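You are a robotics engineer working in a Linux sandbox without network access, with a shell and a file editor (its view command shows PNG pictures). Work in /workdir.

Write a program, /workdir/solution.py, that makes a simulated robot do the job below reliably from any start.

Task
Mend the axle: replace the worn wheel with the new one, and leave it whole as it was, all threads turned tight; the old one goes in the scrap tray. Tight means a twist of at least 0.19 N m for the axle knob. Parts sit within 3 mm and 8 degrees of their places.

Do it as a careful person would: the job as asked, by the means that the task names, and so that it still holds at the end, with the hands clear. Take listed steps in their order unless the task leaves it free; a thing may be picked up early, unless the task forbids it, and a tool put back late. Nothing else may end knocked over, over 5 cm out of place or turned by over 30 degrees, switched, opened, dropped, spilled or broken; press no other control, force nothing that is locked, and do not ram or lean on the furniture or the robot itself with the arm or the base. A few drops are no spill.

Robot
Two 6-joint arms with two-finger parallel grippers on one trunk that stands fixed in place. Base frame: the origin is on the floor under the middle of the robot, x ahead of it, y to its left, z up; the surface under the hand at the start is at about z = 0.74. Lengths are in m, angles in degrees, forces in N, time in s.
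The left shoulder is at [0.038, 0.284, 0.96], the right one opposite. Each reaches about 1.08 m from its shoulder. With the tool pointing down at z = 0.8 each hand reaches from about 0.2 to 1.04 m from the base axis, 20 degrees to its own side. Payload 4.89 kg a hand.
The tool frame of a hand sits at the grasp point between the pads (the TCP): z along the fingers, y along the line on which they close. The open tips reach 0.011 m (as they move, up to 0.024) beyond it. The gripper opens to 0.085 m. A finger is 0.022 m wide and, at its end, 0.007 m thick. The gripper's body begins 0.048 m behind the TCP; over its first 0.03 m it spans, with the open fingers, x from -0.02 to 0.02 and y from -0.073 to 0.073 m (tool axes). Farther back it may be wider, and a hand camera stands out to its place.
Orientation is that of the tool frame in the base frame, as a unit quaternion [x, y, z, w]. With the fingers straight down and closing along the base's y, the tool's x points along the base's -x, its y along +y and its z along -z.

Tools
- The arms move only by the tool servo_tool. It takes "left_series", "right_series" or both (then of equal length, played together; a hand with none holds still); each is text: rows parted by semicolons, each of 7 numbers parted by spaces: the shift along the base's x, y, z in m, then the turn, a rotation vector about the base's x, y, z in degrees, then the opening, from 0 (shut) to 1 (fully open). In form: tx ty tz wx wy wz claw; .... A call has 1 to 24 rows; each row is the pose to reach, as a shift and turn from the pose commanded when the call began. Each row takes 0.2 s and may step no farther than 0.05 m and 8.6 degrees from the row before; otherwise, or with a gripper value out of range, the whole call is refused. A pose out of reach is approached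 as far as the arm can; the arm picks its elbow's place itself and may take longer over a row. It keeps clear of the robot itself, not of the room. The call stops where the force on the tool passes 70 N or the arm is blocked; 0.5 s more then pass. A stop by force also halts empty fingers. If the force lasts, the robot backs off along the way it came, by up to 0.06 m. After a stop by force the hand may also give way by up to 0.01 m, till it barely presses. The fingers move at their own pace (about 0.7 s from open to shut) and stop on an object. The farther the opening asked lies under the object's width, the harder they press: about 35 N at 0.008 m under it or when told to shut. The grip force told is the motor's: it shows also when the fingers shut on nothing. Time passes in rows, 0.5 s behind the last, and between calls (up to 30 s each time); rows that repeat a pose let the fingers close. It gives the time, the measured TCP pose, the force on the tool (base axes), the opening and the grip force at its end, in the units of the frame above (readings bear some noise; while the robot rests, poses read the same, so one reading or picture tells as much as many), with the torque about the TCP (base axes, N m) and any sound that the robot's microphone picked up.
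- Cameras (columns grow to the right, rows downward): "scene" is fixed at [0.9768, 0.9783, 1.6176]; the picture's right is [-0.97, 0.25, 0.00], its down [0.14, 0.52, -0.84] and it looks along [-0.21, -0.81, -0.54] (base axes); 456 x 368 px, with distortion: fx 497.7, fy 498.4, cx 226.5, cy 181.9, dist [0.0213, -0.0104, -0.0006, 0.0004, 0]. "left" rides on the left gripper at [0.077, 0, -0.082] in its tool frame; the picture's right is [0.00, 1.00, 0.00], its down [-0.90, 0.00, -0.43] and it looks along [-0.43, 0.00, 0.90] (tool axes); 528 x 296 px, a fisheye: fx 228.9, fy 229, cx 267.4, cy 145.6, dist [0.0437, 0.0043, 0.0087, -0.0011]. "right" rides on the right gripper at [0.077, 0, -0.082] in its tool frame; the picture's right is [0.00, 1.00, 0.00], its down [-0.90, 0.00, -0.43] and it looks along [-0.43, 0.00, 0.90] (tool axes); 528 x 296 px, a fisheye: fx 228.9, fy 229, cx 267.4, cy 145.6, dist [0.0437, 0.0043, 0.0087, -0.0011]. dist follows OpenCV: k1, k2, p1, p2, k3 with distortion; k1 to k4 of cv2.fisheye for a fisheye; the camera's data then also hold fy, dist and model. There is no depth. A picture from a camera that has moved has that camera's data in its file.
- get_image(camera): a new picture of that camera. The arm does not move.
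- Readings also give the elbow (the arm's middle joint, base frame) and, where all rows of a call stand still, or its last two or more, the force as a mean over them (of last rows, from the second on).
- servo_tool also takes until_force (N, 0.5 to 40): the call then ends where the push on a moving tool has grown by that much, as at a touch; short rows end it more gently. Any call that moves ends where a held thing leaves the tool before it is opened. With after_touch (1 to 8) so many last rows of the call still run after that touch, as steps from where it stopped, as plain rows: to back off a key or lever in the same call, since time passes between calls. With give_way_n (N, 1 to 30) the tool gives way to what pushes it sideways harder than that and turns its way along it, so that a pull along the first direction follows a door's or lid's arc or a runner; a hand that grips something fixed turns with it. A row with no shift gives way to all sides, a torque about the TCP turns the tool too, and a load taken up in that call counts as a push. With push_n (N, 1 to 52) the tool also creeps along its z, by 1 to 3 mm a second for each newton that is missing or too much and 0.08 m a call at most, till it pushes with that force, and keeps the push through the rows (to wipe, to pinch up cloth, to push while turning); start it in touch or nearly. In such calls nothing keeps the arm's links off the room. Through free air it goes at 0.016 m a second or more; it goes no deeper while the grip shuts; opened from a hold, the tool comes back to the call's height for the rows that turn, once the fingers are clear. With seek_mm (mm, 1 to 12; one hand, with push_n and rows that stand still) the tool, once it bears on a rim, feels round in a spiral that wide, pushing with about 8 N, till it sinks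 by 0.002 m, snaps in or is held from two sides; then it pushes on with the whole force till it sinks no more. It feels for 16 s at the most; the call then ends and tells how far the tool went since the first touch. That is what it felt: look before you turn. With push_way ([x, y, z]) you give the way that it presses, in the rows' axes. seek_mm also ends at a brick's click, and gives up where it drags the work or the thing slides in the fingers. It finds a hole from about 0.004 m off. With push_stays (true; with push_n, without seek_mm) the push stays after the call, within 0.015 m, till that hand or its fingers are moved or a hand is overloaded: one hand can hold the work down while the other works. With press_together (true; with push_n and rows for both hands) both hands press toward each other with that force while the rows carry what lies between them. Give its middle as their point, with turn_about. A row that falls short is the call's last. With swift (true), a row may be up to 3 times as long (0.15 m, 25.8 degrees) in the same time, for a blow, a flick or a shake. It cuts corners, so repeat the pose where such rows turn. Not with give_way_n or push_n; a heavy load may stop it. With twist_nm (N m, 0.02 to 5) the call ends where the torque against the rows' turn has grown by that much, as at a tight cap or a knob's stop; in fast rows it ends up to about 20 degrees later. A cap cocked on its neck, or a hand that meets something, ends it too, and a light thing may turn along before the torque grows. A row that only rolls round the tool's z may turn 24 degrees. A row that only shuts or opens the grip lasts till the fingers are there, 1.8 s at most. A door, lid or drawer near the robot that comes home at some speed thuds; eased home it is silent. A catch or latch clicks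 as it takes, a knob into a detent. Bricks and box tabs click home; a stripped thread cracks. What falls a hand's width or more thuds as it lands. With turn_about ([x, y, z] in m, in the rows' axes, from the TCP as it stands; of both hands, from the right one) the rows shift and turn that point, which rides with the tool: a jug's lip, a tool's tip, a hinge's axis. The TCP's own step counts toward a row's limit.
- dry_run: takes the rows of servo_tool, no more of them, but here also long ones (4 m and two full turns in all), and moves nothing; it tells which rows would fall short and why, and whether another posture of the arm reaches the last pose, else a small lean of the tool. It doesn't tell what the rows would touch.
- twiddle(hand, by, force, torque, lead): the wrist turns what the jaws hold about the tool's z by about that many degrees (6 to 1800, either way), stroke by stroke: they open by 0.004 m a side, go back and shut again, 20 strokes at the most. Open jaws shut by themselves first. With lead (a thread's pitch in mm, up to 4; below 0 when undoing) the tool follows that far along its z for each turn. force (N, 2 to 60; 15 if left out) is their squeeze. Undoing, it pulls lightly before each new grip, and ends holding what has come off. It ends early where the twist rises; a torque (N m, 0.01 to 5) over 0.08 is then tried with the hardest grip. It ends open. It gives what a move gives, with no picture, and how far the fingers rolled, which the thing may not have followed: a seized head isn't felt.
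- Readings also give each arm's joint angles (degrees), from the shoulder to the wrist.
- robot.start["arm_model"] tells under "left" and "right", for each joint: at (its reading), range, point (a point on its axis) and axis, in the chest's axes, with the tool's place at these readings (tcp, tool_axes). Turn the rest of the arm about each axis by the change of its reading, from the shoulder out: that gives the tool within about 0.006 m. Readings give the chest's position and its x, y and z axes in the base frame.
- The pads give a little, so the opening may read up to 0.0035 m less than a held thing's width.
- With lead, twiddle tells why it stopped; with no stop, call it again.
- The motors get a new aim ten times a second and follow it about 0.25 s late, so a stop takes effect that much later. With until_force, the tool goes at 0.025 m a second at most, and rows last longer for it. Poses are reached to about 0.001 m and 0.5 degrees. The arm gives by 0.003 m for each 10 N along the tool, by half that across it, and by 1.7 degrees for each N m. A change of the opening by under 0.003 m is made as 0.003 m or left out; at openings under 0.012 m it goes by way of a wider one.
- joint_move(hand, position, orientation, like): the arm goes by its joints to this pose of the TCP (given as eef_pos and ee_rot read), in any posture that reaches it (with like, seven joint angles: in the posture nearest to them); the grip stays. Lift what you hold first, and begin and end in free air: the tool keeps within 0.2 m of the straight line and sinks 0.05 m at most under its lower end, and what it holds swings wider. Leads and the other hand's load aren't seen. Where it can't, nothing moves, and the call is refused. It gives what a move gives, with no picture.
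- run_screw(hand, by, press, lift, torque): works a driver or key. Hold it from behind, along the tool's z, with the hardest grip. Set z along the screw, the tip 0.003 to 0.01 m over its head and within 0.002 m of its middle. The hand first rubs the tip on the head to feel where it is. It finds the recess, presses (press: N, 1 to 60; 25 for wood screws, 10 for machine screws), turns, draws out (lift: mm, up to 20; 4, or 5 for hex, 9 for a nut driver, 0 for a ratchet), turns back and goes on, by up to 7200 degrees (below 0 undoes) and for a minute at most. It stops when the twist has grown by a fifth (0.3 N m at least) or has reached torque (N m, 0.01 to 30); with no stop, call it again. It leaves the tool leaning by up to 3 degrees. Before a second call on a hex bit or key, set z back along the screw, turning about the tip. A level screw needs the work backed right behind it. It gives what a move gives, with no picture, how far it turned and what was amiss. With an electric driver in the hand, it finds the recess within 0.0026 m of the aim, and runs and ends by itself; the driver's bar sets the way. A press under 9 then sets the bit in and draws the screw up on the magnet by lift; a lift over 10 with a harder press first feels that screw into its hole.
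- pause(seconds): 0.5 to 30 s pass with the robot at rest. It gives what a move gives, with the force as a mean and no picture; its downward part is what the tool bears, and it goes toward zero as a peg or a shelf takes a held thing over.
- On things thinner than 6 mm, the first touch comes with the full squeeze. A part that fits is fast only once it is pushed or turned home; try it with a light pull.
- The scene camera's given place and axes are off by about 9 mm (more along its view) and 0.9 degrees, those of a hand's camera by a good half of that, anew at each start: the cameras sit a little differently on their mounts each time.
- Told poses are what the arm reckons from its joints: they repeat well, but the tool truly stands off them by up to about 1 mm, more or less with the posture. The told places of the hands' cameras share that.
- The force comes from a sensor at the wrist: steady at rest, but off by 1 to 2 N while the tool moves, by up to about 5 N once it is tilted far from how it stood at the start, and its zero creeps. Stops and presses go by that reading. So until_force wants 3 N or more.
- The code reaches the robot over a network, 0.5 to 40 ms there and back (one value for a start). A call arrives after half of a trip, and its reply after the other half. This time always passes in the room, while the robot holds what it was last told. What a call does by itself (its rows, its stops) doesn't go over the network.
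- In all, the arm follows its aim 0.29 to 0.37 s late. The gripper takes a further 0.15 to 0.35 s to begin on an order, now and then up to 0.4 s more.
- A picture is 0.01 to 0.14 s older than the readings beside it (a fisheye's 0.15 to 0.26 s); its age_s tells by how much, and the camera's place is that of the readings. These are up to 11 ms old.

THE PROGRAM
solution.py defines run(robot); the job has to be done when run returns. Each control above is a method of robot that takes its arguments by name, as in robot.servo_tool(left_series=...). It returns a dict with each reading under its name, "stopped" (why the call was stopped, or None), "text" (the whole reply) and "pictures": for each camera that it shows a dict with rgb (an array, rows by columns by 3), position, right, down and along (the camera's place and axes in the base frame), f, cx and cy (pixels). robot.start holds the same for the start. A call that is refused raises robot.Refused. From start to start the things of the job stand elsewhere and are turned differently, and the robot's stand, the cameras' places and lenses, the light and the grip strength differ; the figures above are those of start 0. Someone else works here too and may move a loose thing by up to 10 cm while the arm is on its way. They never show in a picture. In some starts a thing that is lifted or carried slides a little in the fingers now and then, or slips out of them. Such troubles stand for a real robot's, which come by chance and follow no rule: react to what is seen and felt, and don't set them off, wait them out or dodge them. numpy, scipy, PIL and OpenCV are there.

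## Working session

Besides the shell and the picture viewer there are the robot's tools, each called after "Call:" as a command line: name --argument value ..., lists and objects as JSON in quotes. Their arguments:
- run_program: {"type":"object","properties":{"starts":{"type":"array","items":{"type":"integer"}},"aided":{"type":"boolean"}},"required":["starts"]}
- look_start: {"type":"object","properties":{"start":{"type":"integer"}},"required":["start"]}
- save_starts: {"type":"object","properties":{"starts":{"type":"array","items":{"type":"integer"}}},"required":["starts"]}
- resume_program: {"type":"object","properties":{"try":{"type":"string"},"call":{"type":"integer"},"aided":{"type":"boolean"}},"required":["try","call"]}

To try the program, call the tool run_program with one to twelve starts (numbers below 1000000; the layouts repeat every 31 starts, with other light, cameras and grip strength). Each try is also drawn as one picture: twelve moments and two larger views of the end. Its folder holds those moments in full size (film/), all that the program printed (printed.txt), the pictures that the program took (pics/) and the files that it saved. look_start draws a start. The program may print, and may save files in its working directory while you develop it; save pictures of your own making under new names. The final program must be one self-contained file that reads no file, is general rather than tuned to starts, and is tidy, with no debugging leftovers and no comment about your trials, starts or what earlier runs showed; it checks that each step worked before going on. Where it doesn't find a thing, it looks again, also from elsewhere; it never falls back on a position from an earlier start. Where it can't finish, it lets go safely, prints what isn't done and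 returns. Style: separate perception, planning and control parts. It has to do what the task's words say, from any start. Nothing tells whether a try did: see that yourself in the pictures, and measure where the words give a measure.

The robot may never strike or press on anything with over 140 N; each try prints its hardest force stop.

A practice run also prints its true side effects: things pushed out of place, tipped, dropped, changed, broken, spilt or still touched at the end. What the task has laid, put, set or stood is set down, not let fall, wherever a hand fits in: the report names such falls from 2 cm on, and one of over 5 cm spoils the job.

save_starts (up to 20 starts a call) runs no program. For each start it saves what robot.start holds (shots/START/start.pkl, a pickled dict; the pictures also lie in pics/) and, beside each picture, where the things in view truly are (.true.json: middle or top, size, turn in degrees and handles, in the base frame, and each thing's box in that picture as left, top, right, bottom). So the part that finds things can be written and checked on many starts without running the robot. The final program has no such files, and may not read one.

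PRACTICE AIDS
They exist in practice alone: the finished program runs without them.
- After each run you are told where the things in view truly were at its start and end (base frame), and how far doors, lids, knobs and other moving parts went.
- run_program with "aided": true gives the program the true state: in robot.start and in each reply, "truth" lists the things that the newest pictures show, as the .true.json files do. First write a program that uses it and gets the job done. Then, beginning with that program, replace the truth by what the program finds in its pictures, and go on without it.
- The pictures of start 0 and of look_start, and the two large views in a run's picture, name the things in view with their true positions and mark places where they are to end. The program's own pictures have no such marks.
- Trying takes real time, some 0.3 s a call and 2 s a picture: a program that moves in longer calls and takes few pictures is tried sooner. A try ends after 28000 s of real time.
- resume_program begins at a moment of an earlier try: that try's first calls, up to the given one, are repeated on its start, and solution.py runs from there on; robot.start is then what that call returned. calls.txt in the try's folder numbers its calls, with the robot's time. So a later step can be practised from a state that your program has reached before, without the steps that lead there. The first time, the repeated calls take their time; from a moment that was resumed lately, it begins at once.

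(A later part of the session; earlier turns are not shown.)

```bash
cd /workdir; cat > summ.py <<'E'
import json,pickle,glob
import numpy as np
for i in range(31):
    th={}
    for c in ['scene','left','right']:
        for t in json.load(open(f'shots/{i}/pics/000_{c}.true.json'))['things']:
            th[(t['name'],tuple(t.get('centre',t.get('top'))))]=t
    s=pickle.load(open(f'shots/{i}/start.pkl','rb'))
    print('==',i,'L',s['left_eef_pos'],'R',s['right_eef_pos'],'cam',s['pictures']['scene']['position'], s['chest position'])
    for k,t in sorted(th.items(),key=lambda kv:(kv[0][1][:2],kv[0][1][2])):
        print('   ',k[0],k[1],t['size'],t['yaw'],t.get('foot_top_z'), {a:b for a,b in t.items() if a not in('name','centre','top','size','yaw','foot_top_z','box','tilt')} or '')
E
python3 summ.py | head -330
```

```text
== 0 L [0.5191, 0.2118, 1.1297] R [0.5096, -0.2335, 1.197] cam [0.9768 0.9783 1.6176] [-0.0, 0.0, 0.96]
    axle leaflet (0.5, -0.033, 0.873) [0.42, 0.193, 0.265] 106.0 [0.74, 1.005] 
    wheel (0.705, -0.029, 0.749) [0.052, 0.051, 0.018] -11.0 [0.74, 0.758] 
    wheel (0.75, -0.15, 0.789) [0.052, 0.051, 0.018] 90.0 [0.78, 0.798] 
    worn wheel (0.75, -0.15, 0.821) [0.052, 0.051, 0.018] 90.0 [0.812, 0.83] 
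    long spacer (0.75, -0.15, 0.844) [0.022, 0.022, 0.028] 90.0 [0.83, 0.858] 
    wheel (0.75, -0.15, 0.867) [0.052, 0.051, 0.018] 90.0 [0.858, 0.876] 
    wheel (0.75, -0.15, 0.899) [0.052, 0.051, 0.018] 90.0 [0.89, 0.908] 
    axle knob (0.75, -0.15, 0.918) [0.034, 0.034, 0.017] 90.0 [0.909, 0.926] 
    scrap tray (0.786, 0.145, 0.744) [0.12, 0.1] 28.0 None 
== 1 L [0.5401, 0.1483, 1.1579] R [0.4925, -0.268, 1.2062] cam [ 1.1741 -0.7828  1.4484] [-0.0, 0.0001, 0.9599]
    axle leaflet (0.553, -0.297, 0.873) [0.42, 0.193, 0.265] 101.0 [0.74, 1.005] 
    scrap tray (0.842, 0.149, 0.744) [0.12, 0.1] 68.0 None 
    wheel (0.85, -0.2, 0.789) [0.052, 0.051, 0.018] 90.0 [0.78, 0.798] 
    worn wheel (0.85, -0.2, 0.821) [0.052, 0.051, 0.018] 90.0 [0.812, 0.83] 
    long spacer (0.85, -0.2, 0.844) [0.022, 0.022, 0.028] 90.0 [0.83, 0.858] 
    wheel (0.85, -0.2, 0.867) [0.052, 0.051, 0.018] 90.0 [0.858, 0.876] 
    wheel (0.85, -0.2, 0.899) [0.052, 0.051, 0.018] 90.0 [0.89, 0.908] 
    axle knob (0.85, -0.2, 0.918) [0.034, 0.034, 0.017] 90.0 [0.909, 0.926] 
    wheel (0.957, -0.005, 0.749) [0.052, 0.051, 0.018] 70.0 [0.74, 0.758] 
== 2 L [0.5175, 0.2157, 1.1779] R [0.5349, -0.1678, 1.1461] cam [1.4909 0.9566 1.602 ] [-0.0002, 0.0, 0.9598]
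    axle leaflet (0.621, -0.016, 0.873) [0.42, 0.193, 0.265] 89.0 [0.74, 1.005] 
    scrap tray (0.833, 0.244, 0.744) [0.12, 0.1] 121.0 None 
    wheel (0.85, -0.05, 0.789) [0.052, 0.051, 0.018] 90.0 [0.78, 0.798] 
    worn wheel (0.85, -0.05, 0.821) [0.052, 0.051, 0.018] 90.0 [0.812, 0.83] 
    long spacer (0.85, -0.05, 0.844) [0.022, 0.022, 0.028] 90.0 [0.83, 0.858] 
    wheel (0.85, -0.05, 0.867) [0.052, 0.051, 0.018] 90.0 [0.858, 0.876] 
    wheel (0.85, -0.05, 0.899) [0.052, 0.051, 0.018] 90.0 [0.89, 0.908] 
    axle knob (0.85, -0.05, 0.918) [0.034, 0.034, 0.017] 90.0 [0.909, 0.926] 
    wheel (0.987, 0.01, 0.749) [0.052, 0.051, 0.018] -98.0 [0.74, 0.758] 
== 3 L [0.481, 0.2875, 1.1749] R [0.6078, -0.235, 1.1266] cam [0.3868 0.0754 2.1754] [0.0002, 0.0, 0.9599]
    wheel (0.682, 0.001, 0.749) [0.052, 0.051, 0.018] -159.0 [0.74, 0.758] 
    wheel (0.8, 0.1, 0.789) [0.052, 0.051, 0.018] -90.0 [0.78, 0.798] 
    worn wheel (0.8, 0.1, 0.821) [0.052, 0.051, 0.018] -90.0 [0.812, 0.83] 
    long spacer (0.8, 0.1, 0.844) [0.022, 0.022, 0.028] -90.0 [0.83, 0.858] 
    wheel (0.8, 0.1, 0.867) [0.052, 0.051, 0.018] -90.0 [0.858, 0.876] 
    wheel (0.8, 0.1, 0.899) [0.052, 0.051, 0.018] -90.0 [0.89, 0.908] 
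    axle knob (0.8, 0.1, 0.918) [0.034, 0.034, 0.017] -90.0 [0.909, 0.926] 
    scrap tray (0.852, -0.075, 0.744) [0.12, 0.1] -114.0 None 
== 4 L [0.5058, 0.2421, 1.1487] R [0.5462, -0.2352, 1.1199] cam [ 0.5381 -0.6478  1.5238] [-0.0, 0.0001, 0.96]
    wheel (0.701, 0.07, 0.749) [0.052, 0.051, 0.018] -110.0 [0.74, 0.758] 
    wheel (0.85, 0.15, 0.789) [0.052, 0.051, 0.018] -90.0 [0.78, 0.798] 
    worn wheel (0.85, 0.15, 0.821) [0.052, 0.051, 0.018] -90.0 [0.812, 0.83] 
    long spacer (0.85, 0.15, 0.844) [0.022, 0.022, 0.028] -90.0 [0.83, 0.858] 
    wheel (0.85, 0.15, 0.867) [0.052, 0.051, 0.018] -90.0 [0.858, 0.876] 
    wheel (0.85, 0.15, 0.899) [0.052, 0.051, 0.018] -90.0 [0.89, 0.908] 
    axle knob (0.85, 0.15, 0.918) [0.034, 0.034, 0.017] -90.0 [0.909, 0.926] 
    scrap tray (0.912, -0.144, 0.744) [0.12, 0.1] -62.0 None 
== 5 L [0.5841, 0.3611, 1.1931] R [0.5445, -0.133, 1.1116] cam [0.2198 0.0777 1.7925] [-0.0002, -0.0001, 0.9602]
    wheel (0.476, 0.061, 0.749) [0.052, 0.051, 0.018] 3.0 [0.74, 0.758] 
    wheel (0.6, 0.2, 0.789) [0.052, 0.051, 0.018] -90.0 [0.78, 0.798] 
    worn wheel (0.6, 0.2, 0.821) [0.052, 0.051, 0.018] -90.0 [0.812, 0.83] 
    long spacer (0.6, 0.2, 0.844) [0.022, 0.022, 0.028] -90.0 [0.83, 0.858] 
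    wheel (0.6, 0.2, 0.867) [0.052, 0.051, 0.018] -90.0 [0.858, 0.876] 
    wheel (0.6, 0.2, 0.899) [0.052, 0.051, 0.018] -90.0 [0.89, 0.908] 
    axle knob (0.6, 0.2, 0.918) [0.034, 0.034, 0.017] -90.0 [0.909, 0.926] 
    scrap tray (0.623, -0.121, 0.744) [0.12, 0.1] -72.0 None 
    scrap tray (0.623, -0.121, 0.755) [0.13, 0.11, 0.03] -72.0 [0.74, 0.77] 
== 6 L [0.549, 0.2493, 1.177] R [0.5132, -0.225, 1.1713] cam [ 0.5126 -0.582   1.5184] [-0.0001, -0.0001, 0.96]
    scrap tray (0.726, -0.111, 0.744) [0.12, 0.1] -91.0 None 
    wheel (0.8, 0.1, 0.789) [0.052, 0.051, 0.018] -90.0 [0.78, 0.798] 
    worn wheel (0.8, 0.1, 0.821) [0.052, 0.051, 0.018] -90.0 [0.812, 0.83] 
    long spacer (0.8, 0.1, 0.844) [0.022, 0.022, 0.028] -90.0 [0.83, 0.858] 
    wheel (0.8, 0.1, 0.867) [0.052, 0.051, 0.018] -90.0 [0.858, 0.876] 
    wheel (0.8, 0.1, 0.899) [0.052, 0.051, 0.018] -90.0 [0.89, 0.908] 
    axle knob (0.8, 0.1, 0.918) [0.034, 0.034, 0.017] -90.0 [0.909, 0.926] 
    wheel (0.895, 0.045, 0.749) [0.052, 0.051, 0.018] -59.0 [0.74, 0.758] 
== 7 L [0.4975, 0.2579, 1.1124] R [0.5359, -0.1634, 1.115] cam [0.0568 0.1032 2.1204] [0.0001, 0.0, 0.9598]
    wheel (0.378, -0.012, 0.749) [0.052, 0.051, 0.018] 168.0 [0.74, 0.758] 
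    wheel (0.6, 0.1, 0.789) [0.052, 0.051, 0.018] -90.0 [0.78, 0.798] 
    worn wheel (0.6, 0.1, 0.821) [0.052, 0.051, 0.018] -90.0 [0.812, 0.83] 
    long spacer (0.6, 0.1, 0.844) [0.022, 0.022, 0.028] -90.0 [0.83, 0.858] 
    wheel (0.6, 0.1, 0.867) [0.052, 0.051, 0.018] -90.0 [0.858, 0.876] 
    wheel (0.6, 0.1, 0.899) [0.052, 0.051, 0.018] -90.0 [0.89, 0.908] 
    axle knob (0.6, 0.1, 0.918) [0.034, 0.034, 0.017] -90.0 [0.909, 0.926] 
    scrap tray (0.606, -0.103, 0.744) [0.12, 0.1] -174.0 None 
    scrap tray (0.606, -0.103, 0.755) [0.13, 0.11, 0.03] -174.0 [0.74, 0.77] 
== 8 L [0.5409, 0.255, 1.2057] R [0.493, -0.2663, 1.164] cam [1.4083 0.5278 1.4043] [-0.0001, 0.0001, 0.96]
    axle leaflet (0.602, -0.096, 0.873) [0.42, 0.193, 0.265] 87.0 [0.74, 1.005] 
    scrap tray (0.839, 0.214, 0.744) [0.12, 0.1] 77.0 None 
    wheel (0.85, -0.1, 0.789) [0.052, 0.051, 0.018] 90.0 [0.78, 0.798] 
    worn wheel (0.85, -0.1, 0.821) [0.052, 0.051, 0.018] 90.0 [0.812, 0.83] 
    long spacer (0.85, -0.1, 0.844) [0.022, 0.022, 0.028] 90.0 [0.83, 0.858] 
    wheel (0.85, -0.1, 0.867) [0.052, 0.051, 0.018] 90.0 [0.858, 0.876] 
    wheel (0.85, -0.1, 0.899) [0.052, 0.051, 0.018] 90.0 [0.89, 0.908] 
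    axle knob (0.85, -0.1, 0.918) [0.034, 0.034, 0.017] 90.0 [0.909, 0.926] 
    wheel (0.882, 0.063, 0.749) [0.052, 0.051, 0.018] 114.0 [0.74, 0.758] 
== 9 L [0.5377, 0.1594, 1.109] R [0.6463, -0.3035, 1.1108] cam [ 0.2177 -0.711   1.2723] [-0.0, -0.0001, 0.96]
    scrap tray (0.671, -0.148, 0.744) [0.12, 0.1] -86.0 None 
    scrap tray (0.671, -0.148, 0.755) [0.13, 0.11, 0.03] -86.0 [0.74, 0.77] 
    wheel (0.85, 0.05, 0.789) [0.052, 0.051, 0.018] -90.0 [0.78, 0.798] 
    short spacer (0.85, 0.05, 0.805) [0.022, 0.022, 0.014] -90.0 [0.798, 0.812] 
    worn wheel (0.85, 0.05, 0.821) [0.052, 0.051, 0.018] -90.0 [0.812, 0.83] 
    long spacer (0.85, 0.05, 0.844) [0.022, 0.022, 0.028] -90.0 [0.83, 0.858] 
    wheel (0.85, 0.05, 0.867) [0.052, 0.051, 0.018] -90.0 [0.858, 0.876] 
    short spacer (0.85, 0.05, 0.883) [0.022, 0.022, 0.014] -90.0 [0.876, 0.89] 
    wheel (0.85, 0.05, 0.899) [0.052, 0.051, 0.018] -90.0 [0.89, 0.908] 
    axle knob (0.85, 0.05, 0.918) [0.034, 0.034, 0.017] -90.0 [0.909, 0.926] 
    wheel (0.922, -0.076, 0.749) [0.052, 0.051, 0.018] 174.0 [0.74, 0.758] 
== 10 L [0.6185, 0.3143, 1.1564] R [0.5217, -0.2046, 1.121] cam [0.1766 0.7305 1.4339] [0.0001, 0.0, 0.9599]
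    wheel (0.48, -0.009, 0.749) [0.052, 0.051, 0.018] -141.0 [0.74, 0.758] 
    wheel (0.65, 0.15, 0.789) [0.052, 0.051, 0.018] -90.0 [0.78, 0.798] 
    worn wheel (0.65, 0.15, 0.821) [0.052, 0.051, 0.018] -90.0 [0.812, 0.83] 
    long spacer (0.65, 0.15, 0.844) [0.022, 0.022, 0.028] -90.0 [0.83, 0.858] 
    wheel (0.65, 0.15, 0.867) [0.052, 0.051, 0.018] -90.0 [0.858, 0.876] 
    wheel (0.65, 0.15, 0.899) [0.052, 0.051, 0.018] -90.0 [0.89, 0.908] 
    axle knob (0.65, 0.15, 0.918) [0.034, 0.034, 0.017] -90.0 [0.909, 0.926] 
    scrap tray (0.669, -0.124, 0.744) [0.12, 0.1] -98.0 None 
    scrap tray (0.669, -0.124, 0.755) [0.13, 0.11, 0.03] -98.0 [0.74, 0.77] 
== 11 L [0.5091, 0.2344, 1.1108] R [0.6283, -0.2995, 1.1354] cam [0.326  0.1913 2.1563] [-0.0, 0.0001, 0.96]
    wheel (0.705, -0.121, 0.749) [0.052, 0.051, 0.018] 51.0 [0.74, 0.758] 
    wheel (0.75, 0.15, 0.789) [0.052, 0.051, 0.018] -90.0 [0.78, 0.798] 
    worn wheel (0.75, 0.15, 0.821) [0.052, 0.051, 0.018] -90.0 [0.812, 0.83] 
    long spacer (0.75, 0.15, 0.844) [0.022, 0.022, 0.028] -90.0 [0.83, 0.858] 
    wheel (0.75, 0.15, 0.867) [0.052, 0.051, 0.018] -90.0 [0.858, 0.876] 
    wheel (0.75, 0.15, 0.899) [0.052, 0.051, 0.018] -90.0 [0.89, 0.908] 
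    axle knob (0.75, 0.15, 0.918) [0.034, 0.034, 0.017] -90.0 [0.909, 0.926] 
    scrap tray (0.86, -0.183, 0.744) [0.12, 0.1] -80.0 None 
== 12 L [0.6052, 0.3852, 1.1056] R [0.4616, -0.1104, 1.213] cam [-0.2035 -0.3249  1.685 ] [0.0001, -0.0001, 0.9599]
    wheel (0.556, 0.146, 0.749) [0.052, 0.051, 0.018] 76.0 [0.74, 0.758] 
    scrap tray (0.561, -0.084, 0.744) [0.12, 0.1] -9.0 None 
    wheel (0.65, 0.15, 0.789) [0.052, 0.051, 0.018] -90.0 [0.78, 0.798] 
    worn wheel (0.65, 0.15, 0.821) [0.052, 0.051, 0.018] -90.0 [0.812, 0.83] 
    long spacer (0.65, 0.15, 0.844) [0.022, 0.022, 0.028] -90.0 [0.83, 0.858] 
    wheel (0.65, 0.15, 0.867) [0.052, 0.051, 0.018] -90.0 [0.858, 0.876] 
    wheel (0.65, 0.15, 0.899) [0.052, 0.051, 0.018] -90.0 [0.89, 0.908] 
    axle knob (0.65, 0.15, 0.918) [0.034, 0.034, 0.017] -90.0 [0.909, 0.926] 
== 13 L [0.5344, 0.1682, 1.1503] R [0.4968, -0.2597, 1.2] cam [0.4234 0.7088 1.4199] [-0.0001, -0.0, 0.9599]
    wheel (0.638, 0.0, 0.749) [0.052, 0.051, 0.018] -59.0 [0.74, 0.758] 
    wheel (0.75, 0.05, 0.789) [0.052, 0.051, 0.018] -90.0 [0.78, 0.798] 
    worn wheel (0.75, 0.05, 0.821) [0.052, 0.051, 0.018] -90.0 [0.812, 0.83] 
    long spacer (0.75, 0.05, 0.844) [0.022, 0.022, 0.028] -90.0 [0.83, 0.858] 
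    wheel (0.75, 0.05, 0.867) [0.052, 0.051, 0.018] -90.0 [0.858, 0.876] 
    wheel (0.75, 0.05, 0.899) [0.052, 0.051, 0.018] -90.0 [0.89, 0.908] 
    axle knob (0.75, 0.05, 0.918) [0.034, 0.034, 0.017] -90.0 [0.909, 0.926] 
    scrap tray (0.803, -0.13, 0.744) [0.12, 0.1] -2.0 None 
== 14 L [0.5504, 0.3078, 1.1626] R [0.4571, -0.127, 1.2056] cam [ 0.4056 -0.6213  1.4243] [0.0, 0.0001, 0.96]
    wheel (0.549, -0.022, 0.749) [0.052, 0.051, 0.018] -8.0 [0.74, 0.758] 
    wheel (0.7, 0.1, 0.789) [0.052, 0.051, 0.018] -90.0 [0.78, 0.798] 
    worn wheel (0.7, 0.1, 0.821) [0.052, 0.051, 0.018] -90.0 [0.812, 0.83] 
    long spacer (0.7, 0.1, 0.844) [0.022, 0.022, 0.028] -90.0 [0.83, 0.858] 
    wheel (0.7, 0.1, 0.867) [0.052, 0.051, 0.018] -90.0 [0.858, 0.876] 
    wheel (0.7, 0.1, 0.899) [0.052, 0.051, 0.018] -90.0 [0.89, 0.908] 
    axle knob (0.7, 0.1, 0.918) [0.034, 0.034, 0.017] -90.0 [0.909, 0.926] 
    scrap tray (0.788, -0.073, 0.744) [0.12, 0.1] -100.0 None 
== 15 L [0.6118, 0.3686, 1.1252] R [0.5454, -0.1285, 1.1519] cam [ 0.214  -0.5576  1.1558] [0.0001, -0.0001, 0.9601]
    wheel (0.639, 0.13, 0.749) [0.052, 0.051, 0.018] 96.0 [0.74, 0.758] 
    scrap tray (0.688, -0.053, 0.744) [0.12, 0.1] -51.0 None 
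    scrap tray (0.688, -0.053, 0.755) [0.13, 0.11, 0.03] -51.0 [0.74, 0.77] 
    wheel (0.75, 0.15, 0.789) [0.052, 0.051, 0.018] -90.0 [0.78, 0.798] 
    short spacer (0.75, 0.15, 0.805) [0.022, 0.022, 0.014] -90.0 [0.798, 0.812] 
    worn wheel (0.75, 0.15, 0.821) [0.052, 0.051, 0.018] -90.0 [0.812, 0.83] 
    long spacer (0.75, 0.15, 0.844) [0.022, 0.022, 0.028] -90.0 [0.83, 0.858] 
    wheel (0.75, 0.15, 0.867) [0.052, 0.051, 0.018] -90.0 [0.858, 0.876] 
    short spacer (0.75, 0.15, 0.883) [0.022, 0.022, 0.014] -90.0 [0.876, 0.89] 
    wheel (0.75, 0.15, 0.899) [0.052, 0.051, 0.018] -90.0 [0.89, 0.908] 
    axle knob (0.75, 0.15, 0.918) [0.034, 0.034, 0.017] -90.0 [0.909, 0.926] 
== 16 L [0.5251, 0.1964, 1.1583] R [0.4871, -0.2778, 1.1978] cam [ 1.2796 -0.7924  1.1105] [-0.0002, -0.0002, 0.96]
    axle leaflet (0.563, -0.191, 0.873) [0.42, 0.193, 0.265] 94.0 [0.74, 1.005] 
    scrap tray (0.734, 0.155, 0.744) [0.12, 0.1] 79.0 None 
    wheel (0.85, -0.15, 0.789) [0.052, 0.051, 0.018] 90.0 [0.78, 0.798] 
    short spacer (0.85, -0.15, 0.805) [0.022, 0.022, 0.014] 90.0 [0.798, 0.812] 
    worn wheel (0.85, -0.15, 0.821) [0.052, 0.051, 0.018] 90.0 [0.812, 0.83] 
    long spacer (0.85, -0.15, 0.844) [0.022, 0.022, 0.028] 90.0 [0.83, 0.858] 
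    wheel (0.85, -0.15, 0.867) [0.052, 0.051, 0.018] 90.0 [0.858, 0.876] 
    short spacer (0.85, -0.15, 0.883) [0.022, 0.022, 0.014] 90.0 [0.876, 0.89] 
    wheel (0.85, -0.15, 0.899) [0.052, 0.051, 0.018] 90.0 [0.89, 0.908] 
    axle knob (0.85, -0.15, 0.918) [0.034, 0.034, 0.017] 90.0 [0.909, 0.926] 
    wheel (0.883, 0.05, 0.749) [0.052, 0.051, 0.018] 82.0 [0.74, 0.758] 
== 17 L [0.5517, 0.3457, 1.1912] R [0.4638, -0.104, 1.1803] cam [ 0.5598 -1.067   1.1763] [-0.0, 0.0001, 0.96]
    wheel (0.687, 0.21, 0.749) [0.052, 0.051, 0.018] 90.0 [0.74, 0.758] 
    scrap tray (0.73, -0.121, 0.744) [0.12, 0.1] -86.0 None 
    wheel (0.8, 0.2, 0.789) [0.052, 0.051, 0.018] -90.0 [0.78, 0.798] 
    short spacer (0.8, 0.2, 0.805) [0.022, 0.022, 0.014] -90.0 [0.798, 0.812] 
    worn wheel (0.8, 0.2, 0.821) [0.052, 0.051, 0.018] -90.0 [0.812, 0.83] 
    long spacer (0.8, 0.2, 0.844) [0.022, 0.022, 0.028] -90.0 [0.83, 0.858] 
    wheel (0.8, 0.2, 0.867) [0.052, 0.051, 0.018] -90.0 [0.858, 0.876] 
    short spacer (0.8, 0.2, 0.883) [0.022, 0.022, 0.014] -90.0 [0.876, 0.89] 
    wheel (0.8, 0.2, 0.899) [0.052, 0.051, 0.018] -90.0 [0.89, 0.908] 
    axle knob (0.8, 0.2, 0.918) [0.034, 0.034, 0.017] -90.0 [0.909, 0.926] 
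== 18 L [0.4527, 0.1411, 1.2064] R [0.5058, -0.2416, 1.1045] cam [1.5912 0.911  2.0178] [-0.0001, 0.0, 0.9602]
    axle leaflet (0.521, -0.187, 0.873) [0.42, 0.193, 0.265] 87.0 [0.74, 1.005] 
    wheel (0.718, -0.017, 0.749) [0.052, 0.051, 0.018] 114.0 [0.74, 0.758] 
    scrap tray (0.825, 0.225, 0.744) [0.12, 0.1] 126.0 None 
    wheel (0.85, -0.1, 0.789) [0.052, 0.051, 0.018] 90.0 [0.78, 0.798] 
    worn wheel (0.85, -0.1, 0.821) [0.052, 0.051, 0.018] 90.0 [0.812, 0.83] 
    long spacer (0.85, -0.1, 0.844) [0.022, 0.022, 0.028] 90.0 [0.83, 0.858] 
    wheel (0.85, -0.1, 0.867) [0.052, 0.051, 0.018] 90.0 [0.858, 0.876] 
    wheel (0.85, -0.1, 0.899) [0.052, 0.051, 0.018] 90.0 [0.89, 0.908] 
    axle knob (0.85, -0.1, 0.918) [0.034, 0.034, 0.017] 90.0 [0.909, 0.926] 
== 19 L [0.5273, 0.1904, 1.1611] R [0.498, -0.2576, 1.1803] cam [1.1376 0.6685 1.4656] [0.0001, 0.0, 0.96]
    axle leaflet (0.481, -0.085, 0.873) [0.42, 0.193, 0.265] 87.0 [0.74, 1.005] 
    scrap tray (0.707, 0.166, 0.744) [0.12, 0.1] 81.0 None 
    wheel (0.8, -0.1, 0.789) [0.052, 0.051, 0.018] 90.0 [0.78, 0.798] 
    worn wheel (0.8, -0.1, 0.821) [0.052, 0.051, 0.018] 90.0 [0.812, 0.83] 
    long spacer (0.8, -0.1, 0.844) [0.022, 0.022, 0.028] 90.0 [0.83, 0.858] 
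    wheel (0.8, -0.1, 0.867) [0.052, 0.051, 0.018] 90.0 [0.858, 0.876] 
    wheel (0.8, -0.1, 0.899) [0.052, 0.051, 0.018] 90.0 [0.89, 0.908] 
    axle knob (0.8, -0.1, 0.918) [0.034, 0.034, 0.017] 90.0 [0.909, 0.926] 
    wheel (0.903, 0.104, 0.749) [0.052, 0.051, 0.018] -171.0 [0.74, 0.758] 
== 20 L [0.5271, 0.19, 1.1372] R [0.5189, -0.212, 1.1505] cam [0.2563 0.6341 1.4119] [0.0002, 0.0, 0.96]
    wheel (0.593, -0.002, 0.749) [0.052, 0.051, 0.018] -56.0 [0.74, 0.758] 
    wheel (0.7, 0.1, 0.789) [0.052, 0.051, 0.018] -90.0 [0.78, 0.798] 
    worn wheel (0.7, 0.1, 0.821) [0.052, 0.051, 0.018] -90.0 [0.812, 0.83] 
    long spacer (0.7, 0.1, 0.844) [0.022, 0.022, 0.028] -90.0 [0.83, 0.858] 
    wheel (0.7, 0.1, 0.867) [0.052, 0.051, 0.018] -90.0 [0.858, 0.876] 
    wheel (0.7, 0.1, 0.899) [0.052, 0.051, 0.018] -90.0 [0.89, 0.908] 
    axle knob (0.7, 0.1, 0.918) [0.034, 0.034, 0.017] -90.0 [0.909, 0.926] 
    scrap tray (0.776, -0.145, 0.744) [0.12, 0.1] -89.0 None 
== 21 L [0.5122, 0.2272, 1.1306] R [0.5228, -0.2014, 1.1414] cam [ 0.5519 -0.1888  1.8172] [0.0001, -0.0, 0.9599]
    wheel (0.773, 0.015, 0.749) [0.052, 0.051, 0.018] -170.0 [0.74, 0.758] 
    wheel (0.85, 0.15, 0.789) [0.052, 0.051, 0.018] -90.0 [0.78, 0.798] 
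    worn wheel (0.85, 0.15, 0.821) [0.052, 0.051, 0.018] -90.0 [0.812, 0.83] 
    long spacer (0.85, 0.15, 0.844) [0.022, 0.022, 0.028] -90.0 [0.83, 0.858] 
    wheel (0.85, 0.15, 0.867) [0.052, 0.051, 0.018] -90.0 [0.858, 0.876] 
    wheel (0.85, 0.15, 0.899) [0.052, 0.051, 0.018] -90.0 [0.89, 0.908] 
    axle knob (0.85, 0.15, 0.918) [0.034, 0.034, 0.017] -90.0 [0.909, 0.926] 
    scrap tray (0.958, -0.17, 0.744) [0.12, 0.1] -61.0 None 
== 22 L [0.5344, 0.169, 1.1479] R [0.5001, -0.2538, 1.2113] cam [ 1.0317 -0.6931  1.5744] [-0.0001, -0.0, 0.96]
    axle leaflet (0.576, -0.241, 0.873) [0.42, 0.193, 0.265] 72.0 [0.74, 1.005] 
    scrap tray (0.681, 0.124, 0.744) [0.12, 0.1] 71.0 None 
    scrap tray (0.681, 0.124, 0.755) [0.13, 0.11, 0.03] 71.0 [0.74, 0.77] 
    wheel (0.84, 0.054, 0.749) [0.052, 0.051, 0.018] 111.0 [0.74, 0.758] 
    wheel (0.85, -0.15, 0.789) [0.052, 0.051, 0.018] 90.0 [0.78, 0.798] 
    worn wheel (0.85, -0.15, 0.821) [0.052, 0.051, 0.018] 90.0 [0.812, 0.83] 
    long spacer (0.85, -0.15, 0.844) [0.022, 0.022, 0.028] 90.0 [0.83, 0.858] 
    wheel (0.85, -0.15, 0.867) [0.052, 0.051, 0.018] 90.0 [0.858, 0.876] 
    wheel (0.85, -0.15, 0.899) [0.052, 0.051, 0.018] 90.0 [0.89, 0.908] 
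    axle knob (0.85, -0.15, 0.918) [0.034, 0.034, 0.017] 90.0 [0.909, 0.926] 
== 23 L [0.5258, 0.1952, 1.182] R [0.5848, -0.1834, 1.1418] cam [1.1124 0.5867 1.5213] [0.0001, -0.0, 0.9601]
    axle leaflet (0.641, -0.186, 0.873) [0.42, 0.193, 0.265] 109.0 [0.74, 1.005] 
    scrap tray (0.712, 0.177, 0.744) [0.12, 0.1] 65.0 None 
    wheel (0.85, -0.1, 0.789) [0.052, 0.051, 0.018] 90.0 [0.78, 0.798] 
    worn wheel (0.85, -0.1, 0.821) [0.052, 0.051, 0.018] 90.0 [0.812, 0.83] 
    long spacer (0.85, -0.1, 0.844) [0.022, 0.022, 0.028] 90.0 [0.83, 0.858] 
    wheel (0.85, -0.1, 0.867) [0.052, 0.051, 0.018] 90.0 [0.858, 0.876] 
    wheel (0.85, -0.1, 0.899) [0.052, 0.051, 0.018] 90.0 [0.89, 0.908] 
    axle knob (0.85, -0.1, 0.918) [0.034, 0.034, 0.017] 90.0 [0.909, 0.926] 
    wheel (0.895, 0.157, 0.749) [0.052, 0.051, 0.018] 34.0 [0.74, 0.758] 
== 24 L [0.5011, 0.2509, 1.158] R [0.5293, -0.1841, 1.1617] cam [0.3038 0.8174 1.4466] [0.0, -0.0001, 0.9599]
    scrap tray (0.456, -0.084, 0.744) [0.12, 0.1] -167.0 None 
    scrap tray (0.456, -0.084, 0.755) [0.13, 0.11, 0.03] -167.0 [0.74, 0.77] 
    wheel (0.6, 0.1, 0.789) [0.052, 0.051, 0.018] -90.0 [0.78, 0.798] 
    worn wheel (0.6, 0.1, 0.821) [0.052, 0.051, 0.018] -90.0 [0.812, 0.83] 
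    long spacer (0.6, 0.1, 0.844) [0.022, 0.022, 0.028] -90.0 [0.83, 0.858] 
    wheel (0.6, 0.1, 0.867) [0.052, 0.051, 0.018] -90.0 [0.858, 0.876] 
    wheel (0.6, 0.1, 0.899) [0.052, 0.051, 0.018] -90.0 [0.89, 0.908] 
    axle knob (0.6, 0.1, 0.918) [0.034, 0.034, 0.017] -90.0 [0.909, 0.926] 
    wheel (0.639, -0.077, 0.749) [0.052, 0.051, 0.018] -174.0 [0.74, 0.758] 
== 25 L [0.5047, 0.2447, 1.2092] R [0.5253, -0.1954, 1.1228] cam [0.0918 0.8505 1.7054] [-0.0001, -0.0002, 0.96]
    wheel (0.635, 0.101, 0.749) [0.052, 0.051, 0.018] 96.0 [0.74, 0.758] 
    wheel (0.75, 0.15, 0.789) [0.052, 0.051, 0.018] -90.0 [0.78, 0.798] 
    worn wheel (0.75, 0.15, 0.821) [0.052, 0.051, 0.018] -90.0 [0.812, 0.83] 
    long spacer (0.75, 0.15, 0.844) [0.022, 0.022, 0.028] -90.0 [0.83, 0.858] 
    wheel (0.75, 0.15, 0.867) [0.052, 0.051, 0.018] -90.0 [0.858, 0.876] 
    wheel (0.75, 0.15, 0.899) [0.052, 0.051, 0.018] -90.0 [0.89, 0.908] 
    axle knob (0.75, 0.15, 0.918) [0.034, 0.034, 0.017] -90.0 [0.909, 0.926] 
    scrap tray (0.822, -0.108, 0.744) [0.12, 0.1] -114.0 None 
== 26 L [0.6328, 0.4246, 1.1403] R [0.465, -0.0927, 1.2021] cam [ 0.0976 -0.7028  1.7323] [-0.0001, -0.0, 0.9601]
    scrap tray (0.455, -0.107, 0.744) [0.12, 0.1] -106.0 None 
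    wheel (0.539, 0.067, 0.749) [0.052, 0.051, 0.018] 10.0 [0.74, 0.758] 
    wheel (0.65, 0.15, 0.789) [0.052, 0.051, 0.018] -90.0 [0.78, 0.798] 
    worn wheel (0.65, 0.15, 0.821) [0.052, 0.051, 0.018] -90.0 [0.812, 0.83] 
    long spacer (0.65, 0.15, 0.844) [0.022, 0.022, 0.028] -90.0 [0.83, 0.858] 
    wheel (0.65, 0.15, 0.867) [0.052, 0.051, 0.018] -90.0 [0.858, 0.876] 
    wheel (0.65, 0.15, 0.899) [0.052, 0.051, 0.018] -90.0 [0.89, 0.908] 
    axle knob (0.65, 0.15, 0.918) [0.034, 0.034, 0.017] -90.0 [0.909, 0.926] 
== 27 L [0.537, 0.2677, 1.1702] R [0.5354, -0.1667, 1.131] cam [0.161  1.024  1.5896] [0.0001, -0.0, 0.9601]
    scrap tray (0.638, -0.213, 0.744) [0.12, 0.1] -106.0 None 
    scrap tray (0.638, -0.213, 0.755) [0.13, 0.11, 0.03] -106.0 [0.74, 0.77] 
    wheel (0.643, -0.026, 0.749) [0.052, 0.051, 0.018] -138.0 [0.74, 0.758] 
    wheel (0.7, 0.1, 0.789) [0.052, 0.051, 0.018] -90.0 [0.78, 0.798] 
    worn wheel (0.7, 0.1, 0.821) [0.052, 0.051, 0.018] -90.0 [0.812, 0.83] 
    long spacer (0.7, 0.1, 0.844) [0.022, 0.022, 0.028] -90.0 [0.83, 0.858] 
    wheel (0.7, 0.1, 0.867) [0.052, 0.051, 0.018] -90.0 [0.858, 0.876] 
    wheel (0.7, 0.1, 0.899) [0.052, 0.051, 0.018] -90.0 [0.89, 0.908] 
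    axle knob (0.7, 0.1, 0.918) [0.034, 0.034, 0.017] -90.0 [0.909, 0.926] 
== 28 L [0.5801, 0.1996, 1.1059] R [0.5628, -0.3467, 1.2037] cam [ 1.1388 -0.1368  1.8228] [-0.0002, 0.0001, 0.9599]
    axle leaflet (0.549, -0.241, 0.873) [0.42, 0.193, 0.265] 81.0 [0.74, 1.005] 
    wheel (0.8, -0.2, 0.789) [0.052, 0.051, 0.018] 90.0 [0.78, 0.798] 
    worn wheel (0.8, -0.2, 0.821) [0.052, 0.051, 0.018] 90.0 [0.812, 0.83] 
    long spacer (0.8, -0.2, 0.844) [0.022, 0.022, 0.028] 90.0 [0.83, 0.858] 
    wheel (0.8, -0.2, 0.867) [0.052, 0.051, 0.018] 90.0 [0.858, 0.876] 
    wheel (0.8, -0.2, 0.899) [0.052, 0.051, 0.018] 90.0 [0.89, 0.908] 
    axle knob (0.8, -0.2, 0.918) [0.034, 0.034, 0.017] 90.0 [0.909, 0.926] 
    scrap tray (0.879, 0.088, 0.744) [0.12, 0.1] 94.0 None 
    wheel (0.918, -0.168, 0.749) [0.052, 0.051, 0.018] -139.0 [0.74, 0.758] 
== 29 L [0.5317, 0.1765, 1.187] R [0.6597, -0.3539, 1.1097] cam [1.3014 0.1562 2.1252] [-0.0, 0.0001, 0.9601]
    axle leaflet (0.607, -0.111, 0.873) [0.42, 0.193, 0.265] 97.0 [0.74, 1.005] 
    wheel (0.85, -0.15, 0.789) [0.052, 0.051, 0.018] 90.0 [0.78, 0.798] 
    worn wheel (0.85, -0.15, 0.821) [0.052, 0.051, 0.018] 90.0 [0.812, 0.83] 
    wheel (0.85, -0.15, 0.867) [0.052, 0.051, 0.018] 90.0 [0.858, 0.876] 
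    wheel (0.85, -0.15, 0.899) [0.052, 0.051, 0.018] 90.0 [0.89, 0.908] 
    axle knob (0.85, -0.15, 0.918) [0.034, 0.034, 0.017] 90.0 [0.909, 0.926] 
    scrap tray (0.86, 0.141, 0.744) [0.12, 0.1] 54.0 None 
    wheel (0.94, -0.068, 0.749) [0.052, 0.051, 0.018] 73.0 [0.74, 0.758] 
== 30 L [0.6038, 0.3179, 1.1403] R [0.4552, -0.133, 1.1841] cam [0.271  0.7616 1.4757] [0.0003, -0.0001, 0.9599]
    wheel (0.551, -0.032, 0.749) [0.052, 0.051, 0.018] -18.0 [0.74, 0.758] 
    wheel (0.6, 0.1, 0.789) [0.052, 0.051, 0.018] -90.0 [0.78, 0.798] 
    worn wheel (0.6, 0.1, 0.821) [0.052, 0.051, 0.018] -90.0 [0.812, 0.83] 
    long spacer (0.6, 0.1, 0.844) [0.022, 0.022, 0.028] -90.0 [0.83, 0.858] 
    wheel (0.6, 0.1, 0.867) [0.052, 0.051, 0.018] -90.0 [0.858, 0.876] 
    wheel (0.6, 0.1, 0.899) [0.052, 0.051, 0.018] -90.0 [0.89, 0.908] 
    axle knob (0.6, 0.1, 0.918) [0.034, 0.034, 0.017] -90.0 [0.909, 0.926] 
    scrap tray (0.729, -0.146, 0.744) [0.12, 0.1] -83.0 None 
    axle leaflet (0.894, 0.225, 0.873) [0.42, 0.193, 0.265] -102.0 [0.74, 1.005] 
```

```bash
cd /workdir; mkdir -p v; cat > mont.py <<'E'
import pickle,cv2,numpy as np
for name,rng in (('a',range(0,12)),('b',range(12,24))):
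    ims=[]
    for i in rng:
        s=pickle.load(open(f'shots/{i}/start.pkl','rb'))
        im=s['pictures']['scene']['rgb'][:,:,::-1].copy()
        cv2.putText(im,str(i),(5,20),0,0.7,(0,255,255),2)
        ims.append(cv2.resize(im,(456,368)))
    cv2.imwrite(f'v/scene_{name}.png',np.vstack([np.hstack(ims[k:k+4]) for k in range(0,12,4)]))
E
python3 mont.py
```

```text
(no output)
```

View /workdir/v/scene_a.png

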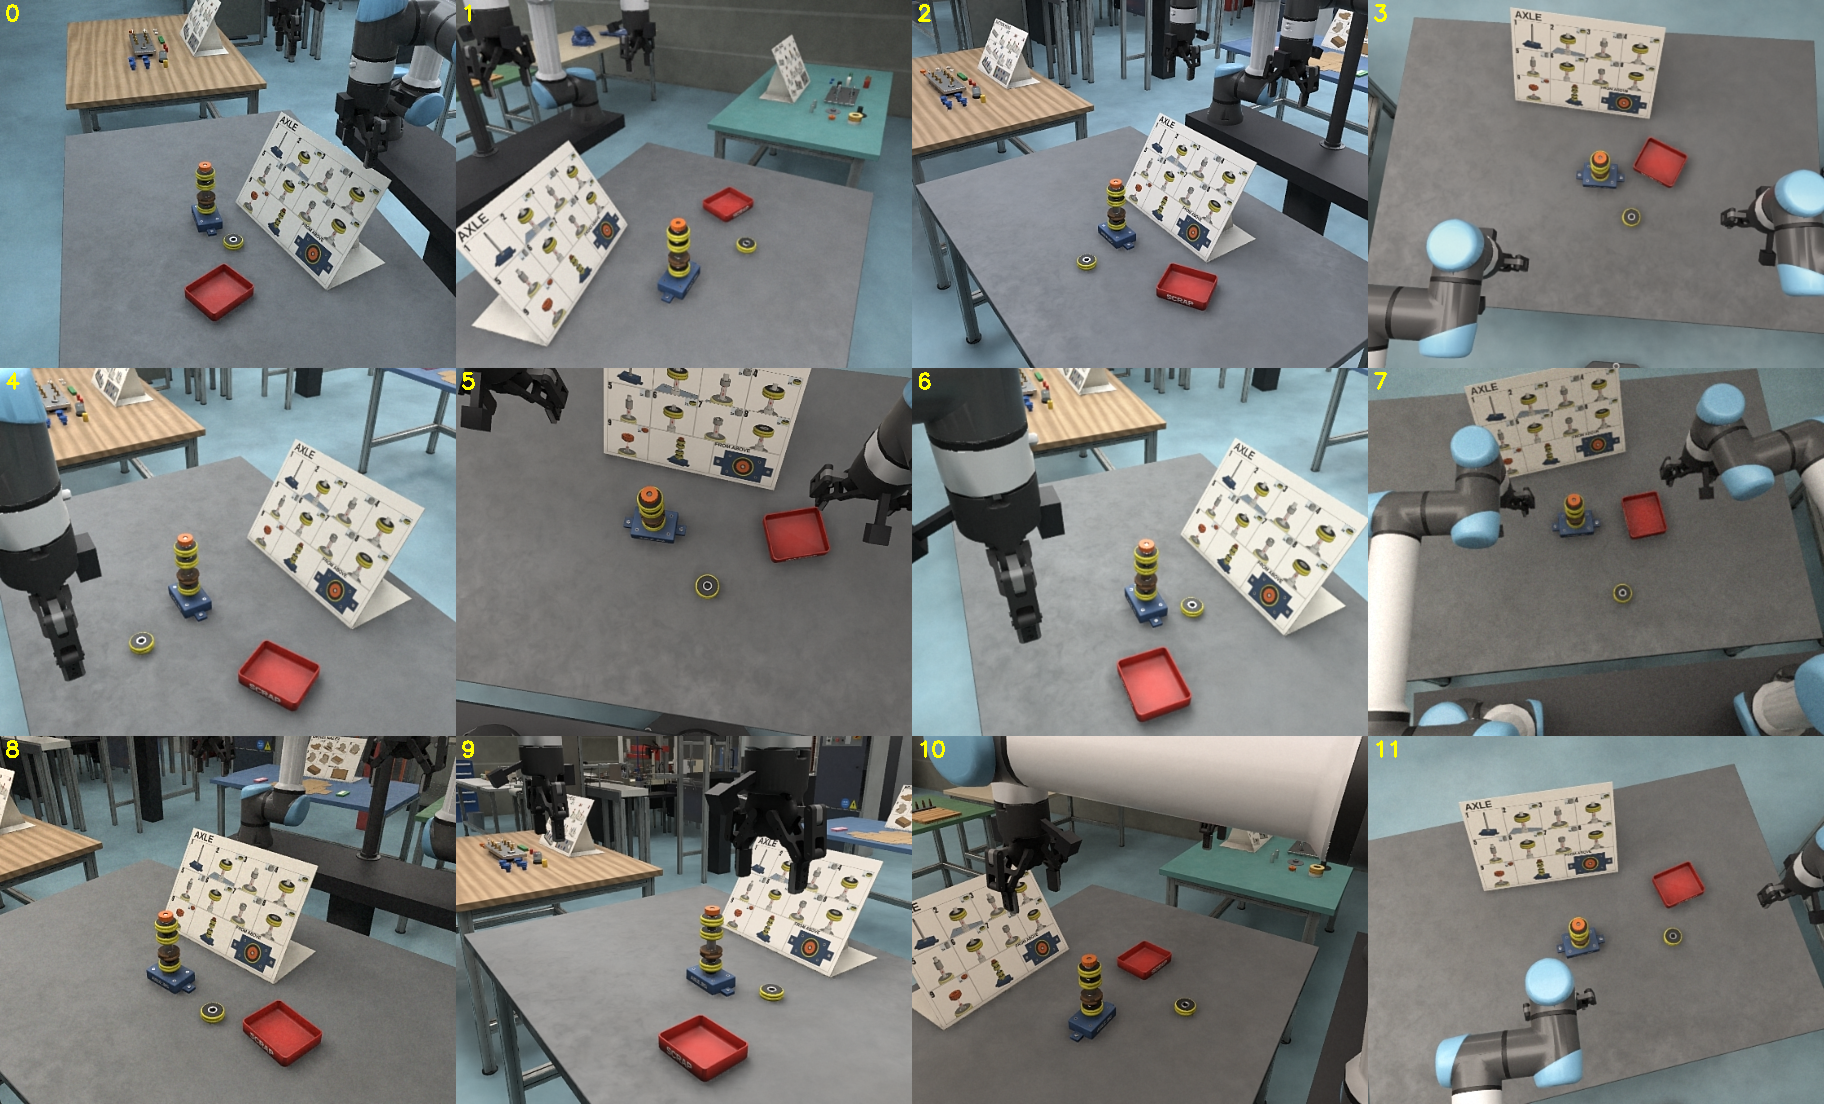

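```bash
cd /workdir; cat > mont2.py <<'E'
import pickle,cv2,numpy as np
ims=[]
for i in (1,3,5,7,12,30):
    s=pickle.load(open(f'shots/{i}/start.pkl','rb'))
    for c in ('left','right'):
        im=s['pictures'][c]['rgb'][:,:,::-1].copy()
        cv2.putText(im,f'{i} {c}',(5,20),0,0.7,(0,255,255),2)
        ims.append(cv2.resize(im,(528,296)))
cv2.imwrite(f'v/h.png',np.vstack([np.hstack(ims[k:k+3]) for k in range(0,12,3)]))
for i in range(31):
    s=pickle.load(open(f'shots/{i}/start.pkl','rb'))
    print(i,[(p['rgb'].shape[:2],p['f'],p['model']) for p in s['pictures'].values()], np.round(s['pictures']['left']['position']-np.array(s['left_eef_pos']),4), s['pictures']['left']['along'])
E
python3 mont2.py
```

```text
0 [((368, 456), 497.7, 'radial'), ((296, 528), 228.9, 'fisheye'), ((296, 528), 228.9, 'fisheye')] [-0.0778 -0.0003  0.0819] [ 4.298e-01 -1.000e-04 -9.030e-01]
1 [((368, 456), 374.8, 'radial'), ((296, 528), 228.9, 'fisheye'), ((296, 528), 228.9, 'fisheye')] [-0.0768 -0.0003  0.0816] [ 4.307e-01  6.000e-04 -9.025e-01]
2 [((368, 456), 497.7, 'radial'), ((296, 528), 228.9, 'fisheye'), ((296, 528), 228.9, 'fisheye')] [-0.0776  0.0005  0.0819] [ 4.300e-01  7.000e-04 -9.028e-01]
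3 [((368, 456), 497.7, 'radial'), ((296, 528), 228.9, 'fisheye'), ((296, 528), 228.9, 'fisheye')] [-0.0775  0.0003  0.0818] [ 0.4288 -0.0013 -0.9034]
4 [((368, 456), 479.7, 'radial'), ((296, 528), 228.9, 'fisheye'), ((296, 528), 228.9, 'fisheye')] [-0.0767  0.0007  0.0812] [ 0.4294 -0.0016 -0.9031]
5 [((368, 456), 472.4, 'radial'), ((296, 528), 228.9, 'fisheye'), ((296, 528), 228.9, 'fisheye')] [-0.0766 -0.0006  0.0818] [ 0.4298 -0.     -0.903 ]
6 [((368, 456), 445.4, 'radial'), ((296, 528), 228.9, 'fisheye'), ((296, 528), 228.9, 'fisheye')] [-0.0774 -0.0004  0.0818] [ 0.4303  0.0017 -0.9027]
7 [((368, 456), 497.7, 'radial'), ((296, 528), 228.9, 'fisheye'), ((296, 528), 228.9, 'fisheye')] [-0.0766 -0.0005  0.0818] [ 4.292e-01 -1.000e-04 -9.032e-01]
8 [((368, 456), 422.1, 'radial'), ((296, 528), 228.9, 'fisheye'), ((296, 528), 228.9, 'fisheye')] [-0.0764  0.      0.0818] [ 4.300e-01 -7.000e-04 -9.029e-01]
9 [((368, 456), 469.6, 'radial'), ((296, 528), 228.9, 'fisheye'), ((296, 528), 228.9, 'fisheye')] [-0.0774 -0.0001  0.0817] [ 4.315e-01 -7.000e-04 -9.022e-01]
10 [((368, 456), 407.2, 'radial'), ((296, 528), 228.9, 'fisheye'), ((296, 528), 228.9, 'fisheye')] [-0.0776  0.0005  0.0816] [ 0.4299 -0.0011 -0.9029]
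11 [((368, 456), 497.7, 'radial'), ((296, 528), 228.9, 'fisheye'), ((296, 528), 228.9, 'fisheye')] [-0.0766  0.0005  0.0815] [ 4.318e-01 -4.000e-04 -9.020e-01]
12 [((368, 456), 497.7, 'radial'), ((296, 528), 228.9, 'fisheye'), ((296, 528), 228.9, 'fisheye')] [-0.0765 -0.0003  0.0815] [ 4.308e-01 -2.000e-04 -9.024e-01]
13 [((368, 456), 449.4, 'radial'), ((296, 528), 228.9, 'fisheye'), ((296, 528), 228.9, 'fisheye')] [-0.0763  0.0002  0.0814] [ 4.306e-01  4.000e-04 -9.025e-01]
14 [((368, 456), 453.2, 'radial'), ((296, 528), 228.9, 'fisheye'), ((296, 528), 228.9, 'fisheye')] [-0.076   0.0003  0.0817] [ 4.306e-01 -3.000e-04 -9.025e-01]
15 [((368, 456), 479.5, 'radial'), ((296, 528), 228.9, 'fisheye'), ((296, 528), 228.9, 'fisheye')] [-0.0771  0.0004  0.0818] [ 0.4303  0.0011 -0.9027]
16 [((368, 456), 407.9, 'radial'), ((296, 528), 228.9, 'fisheye'), ((296, 528), 228.9, 'fisheye')] [-0.0776 -0.0002  0.0818] [ 0.4288 -0.001  -0.9034]
17 [((368, 456), 497.7, 'radial'), ((296, 528), 228.9, 'fisheye'), ((296, 528), 228.9, 'fisheye')] [-0.0764 -0.0003  0.0819] [ 0.4305  0.0013 -0.9026]
18 [((368, 456), 497.7, 'radial'), ((296, 528), 228.9, 'fisheye'), ((296, 528), 228.9, 'fisheye')] [-0.0762  0.0005  0.0818] [ 4.286e-01 -9.000e-04 -9.034e-01]
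19 [((368, 456), 431.5, 'radial'), ((296, 528), 228.9, 'fisheye'), ((296, 528), 228.9, 'fisheye')] [-0.0772  0.0006  0.0817] [ 0.4312  0.0011 -0.9023]
20 [((368, 456), 477.8, 'radial'), ((296, 528), 228.9, 'fisheye'), ((296, 528), 228.9, 'fisheye')] [-0.0762 -0.0002  0.0819] [ 0.4309  0.001  -0.9024]
21 [((368, 456), 458.2, 'radial'), ((296, 528), 228.9, 'fisheye'), ((296, 528), 228.9, 'fisheye')] [-0.0771  0.0001  0.0817] [ 0.4313  0.0011 -0.9022]
22 [((368, 456), 418.2, 'radial'), ((296, 528), 228.9, 'fisheye'), ((296, 528), 228.9, 'fisheye')] [-0.0766 -0.0002  0.0817] [ 0.4304  0.002  -0.9026]
23 [((368, 456), 403.7, 'radial'), ((296, 528), 228.9, 'fisheye'), ((296, 528), 228.9, 'fisheye')] [-0.0775  0.0005  0.0816] [ 0.4318  0.0013 -0.902 ]
24 [((368, 456), 430.3, 'radial'), ((296, 528), 228.9, 'fisheye'), ((296, 528), 228.9, 'fisheye')] [-0.0769  0.0007  0.0816] [ 4.326e-01 -7.000e-04 -9.016e-01]
25 [((368, 456), 497.7, 'radial'), ((296, 528), 228.9, 'fisheye'), ((296, 528), 228.9, 'fisheye')] [-0.0763 -0.0001  0.0818] [ 4.290e-01 -2.000e-04 -9.034e-01]
26 [((368, 456), 497.7, 'radial'), ((296, 528), 228.9, 'fisheye'), ((296, 528), 228.9, 'fisheye')] [-0.0769  0.0007  0.0817] [ 4.302e-01 -1.000e-04 -9.028e-01]
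27 [((368, 456), 497.7, 'radial'), ((296, 528), 228.9, 'fisheye'), ((296, 528), 228.9, 'fisheye')] [-0.0772  0.0006  0.0817] [ 4.311e-01 -9.000e-04 -9.023e-01]
28 [((368, 456), 335.4, 'radial'), ((296, 528), 228.9, 'fisheye'), ((296, 528), 228.9, 'fisheye')] [-0.0775  0.0003  0.0817] [ 4.315e-01 -9.000e-04 -9.021e-01]
29 [((368, 456), 497.7, 'radial'), ((296, 528), 228.9, 'fisheye'), ((296, 528), 228.9, 'fisheye')] [-0.0771  0.0008  0.0815] [ 4.316e-01  9.000e-04 -9.020e-01]
30 [((368, 456), 454.6, 'radial'), ((296, 528), 228.9, 'fisheye'), ((296, 528), 228.9, 'fisheye')] [-0.0771  0.0004  0.082 ] [ 0.4294 -0.0011 -0.9032]
```

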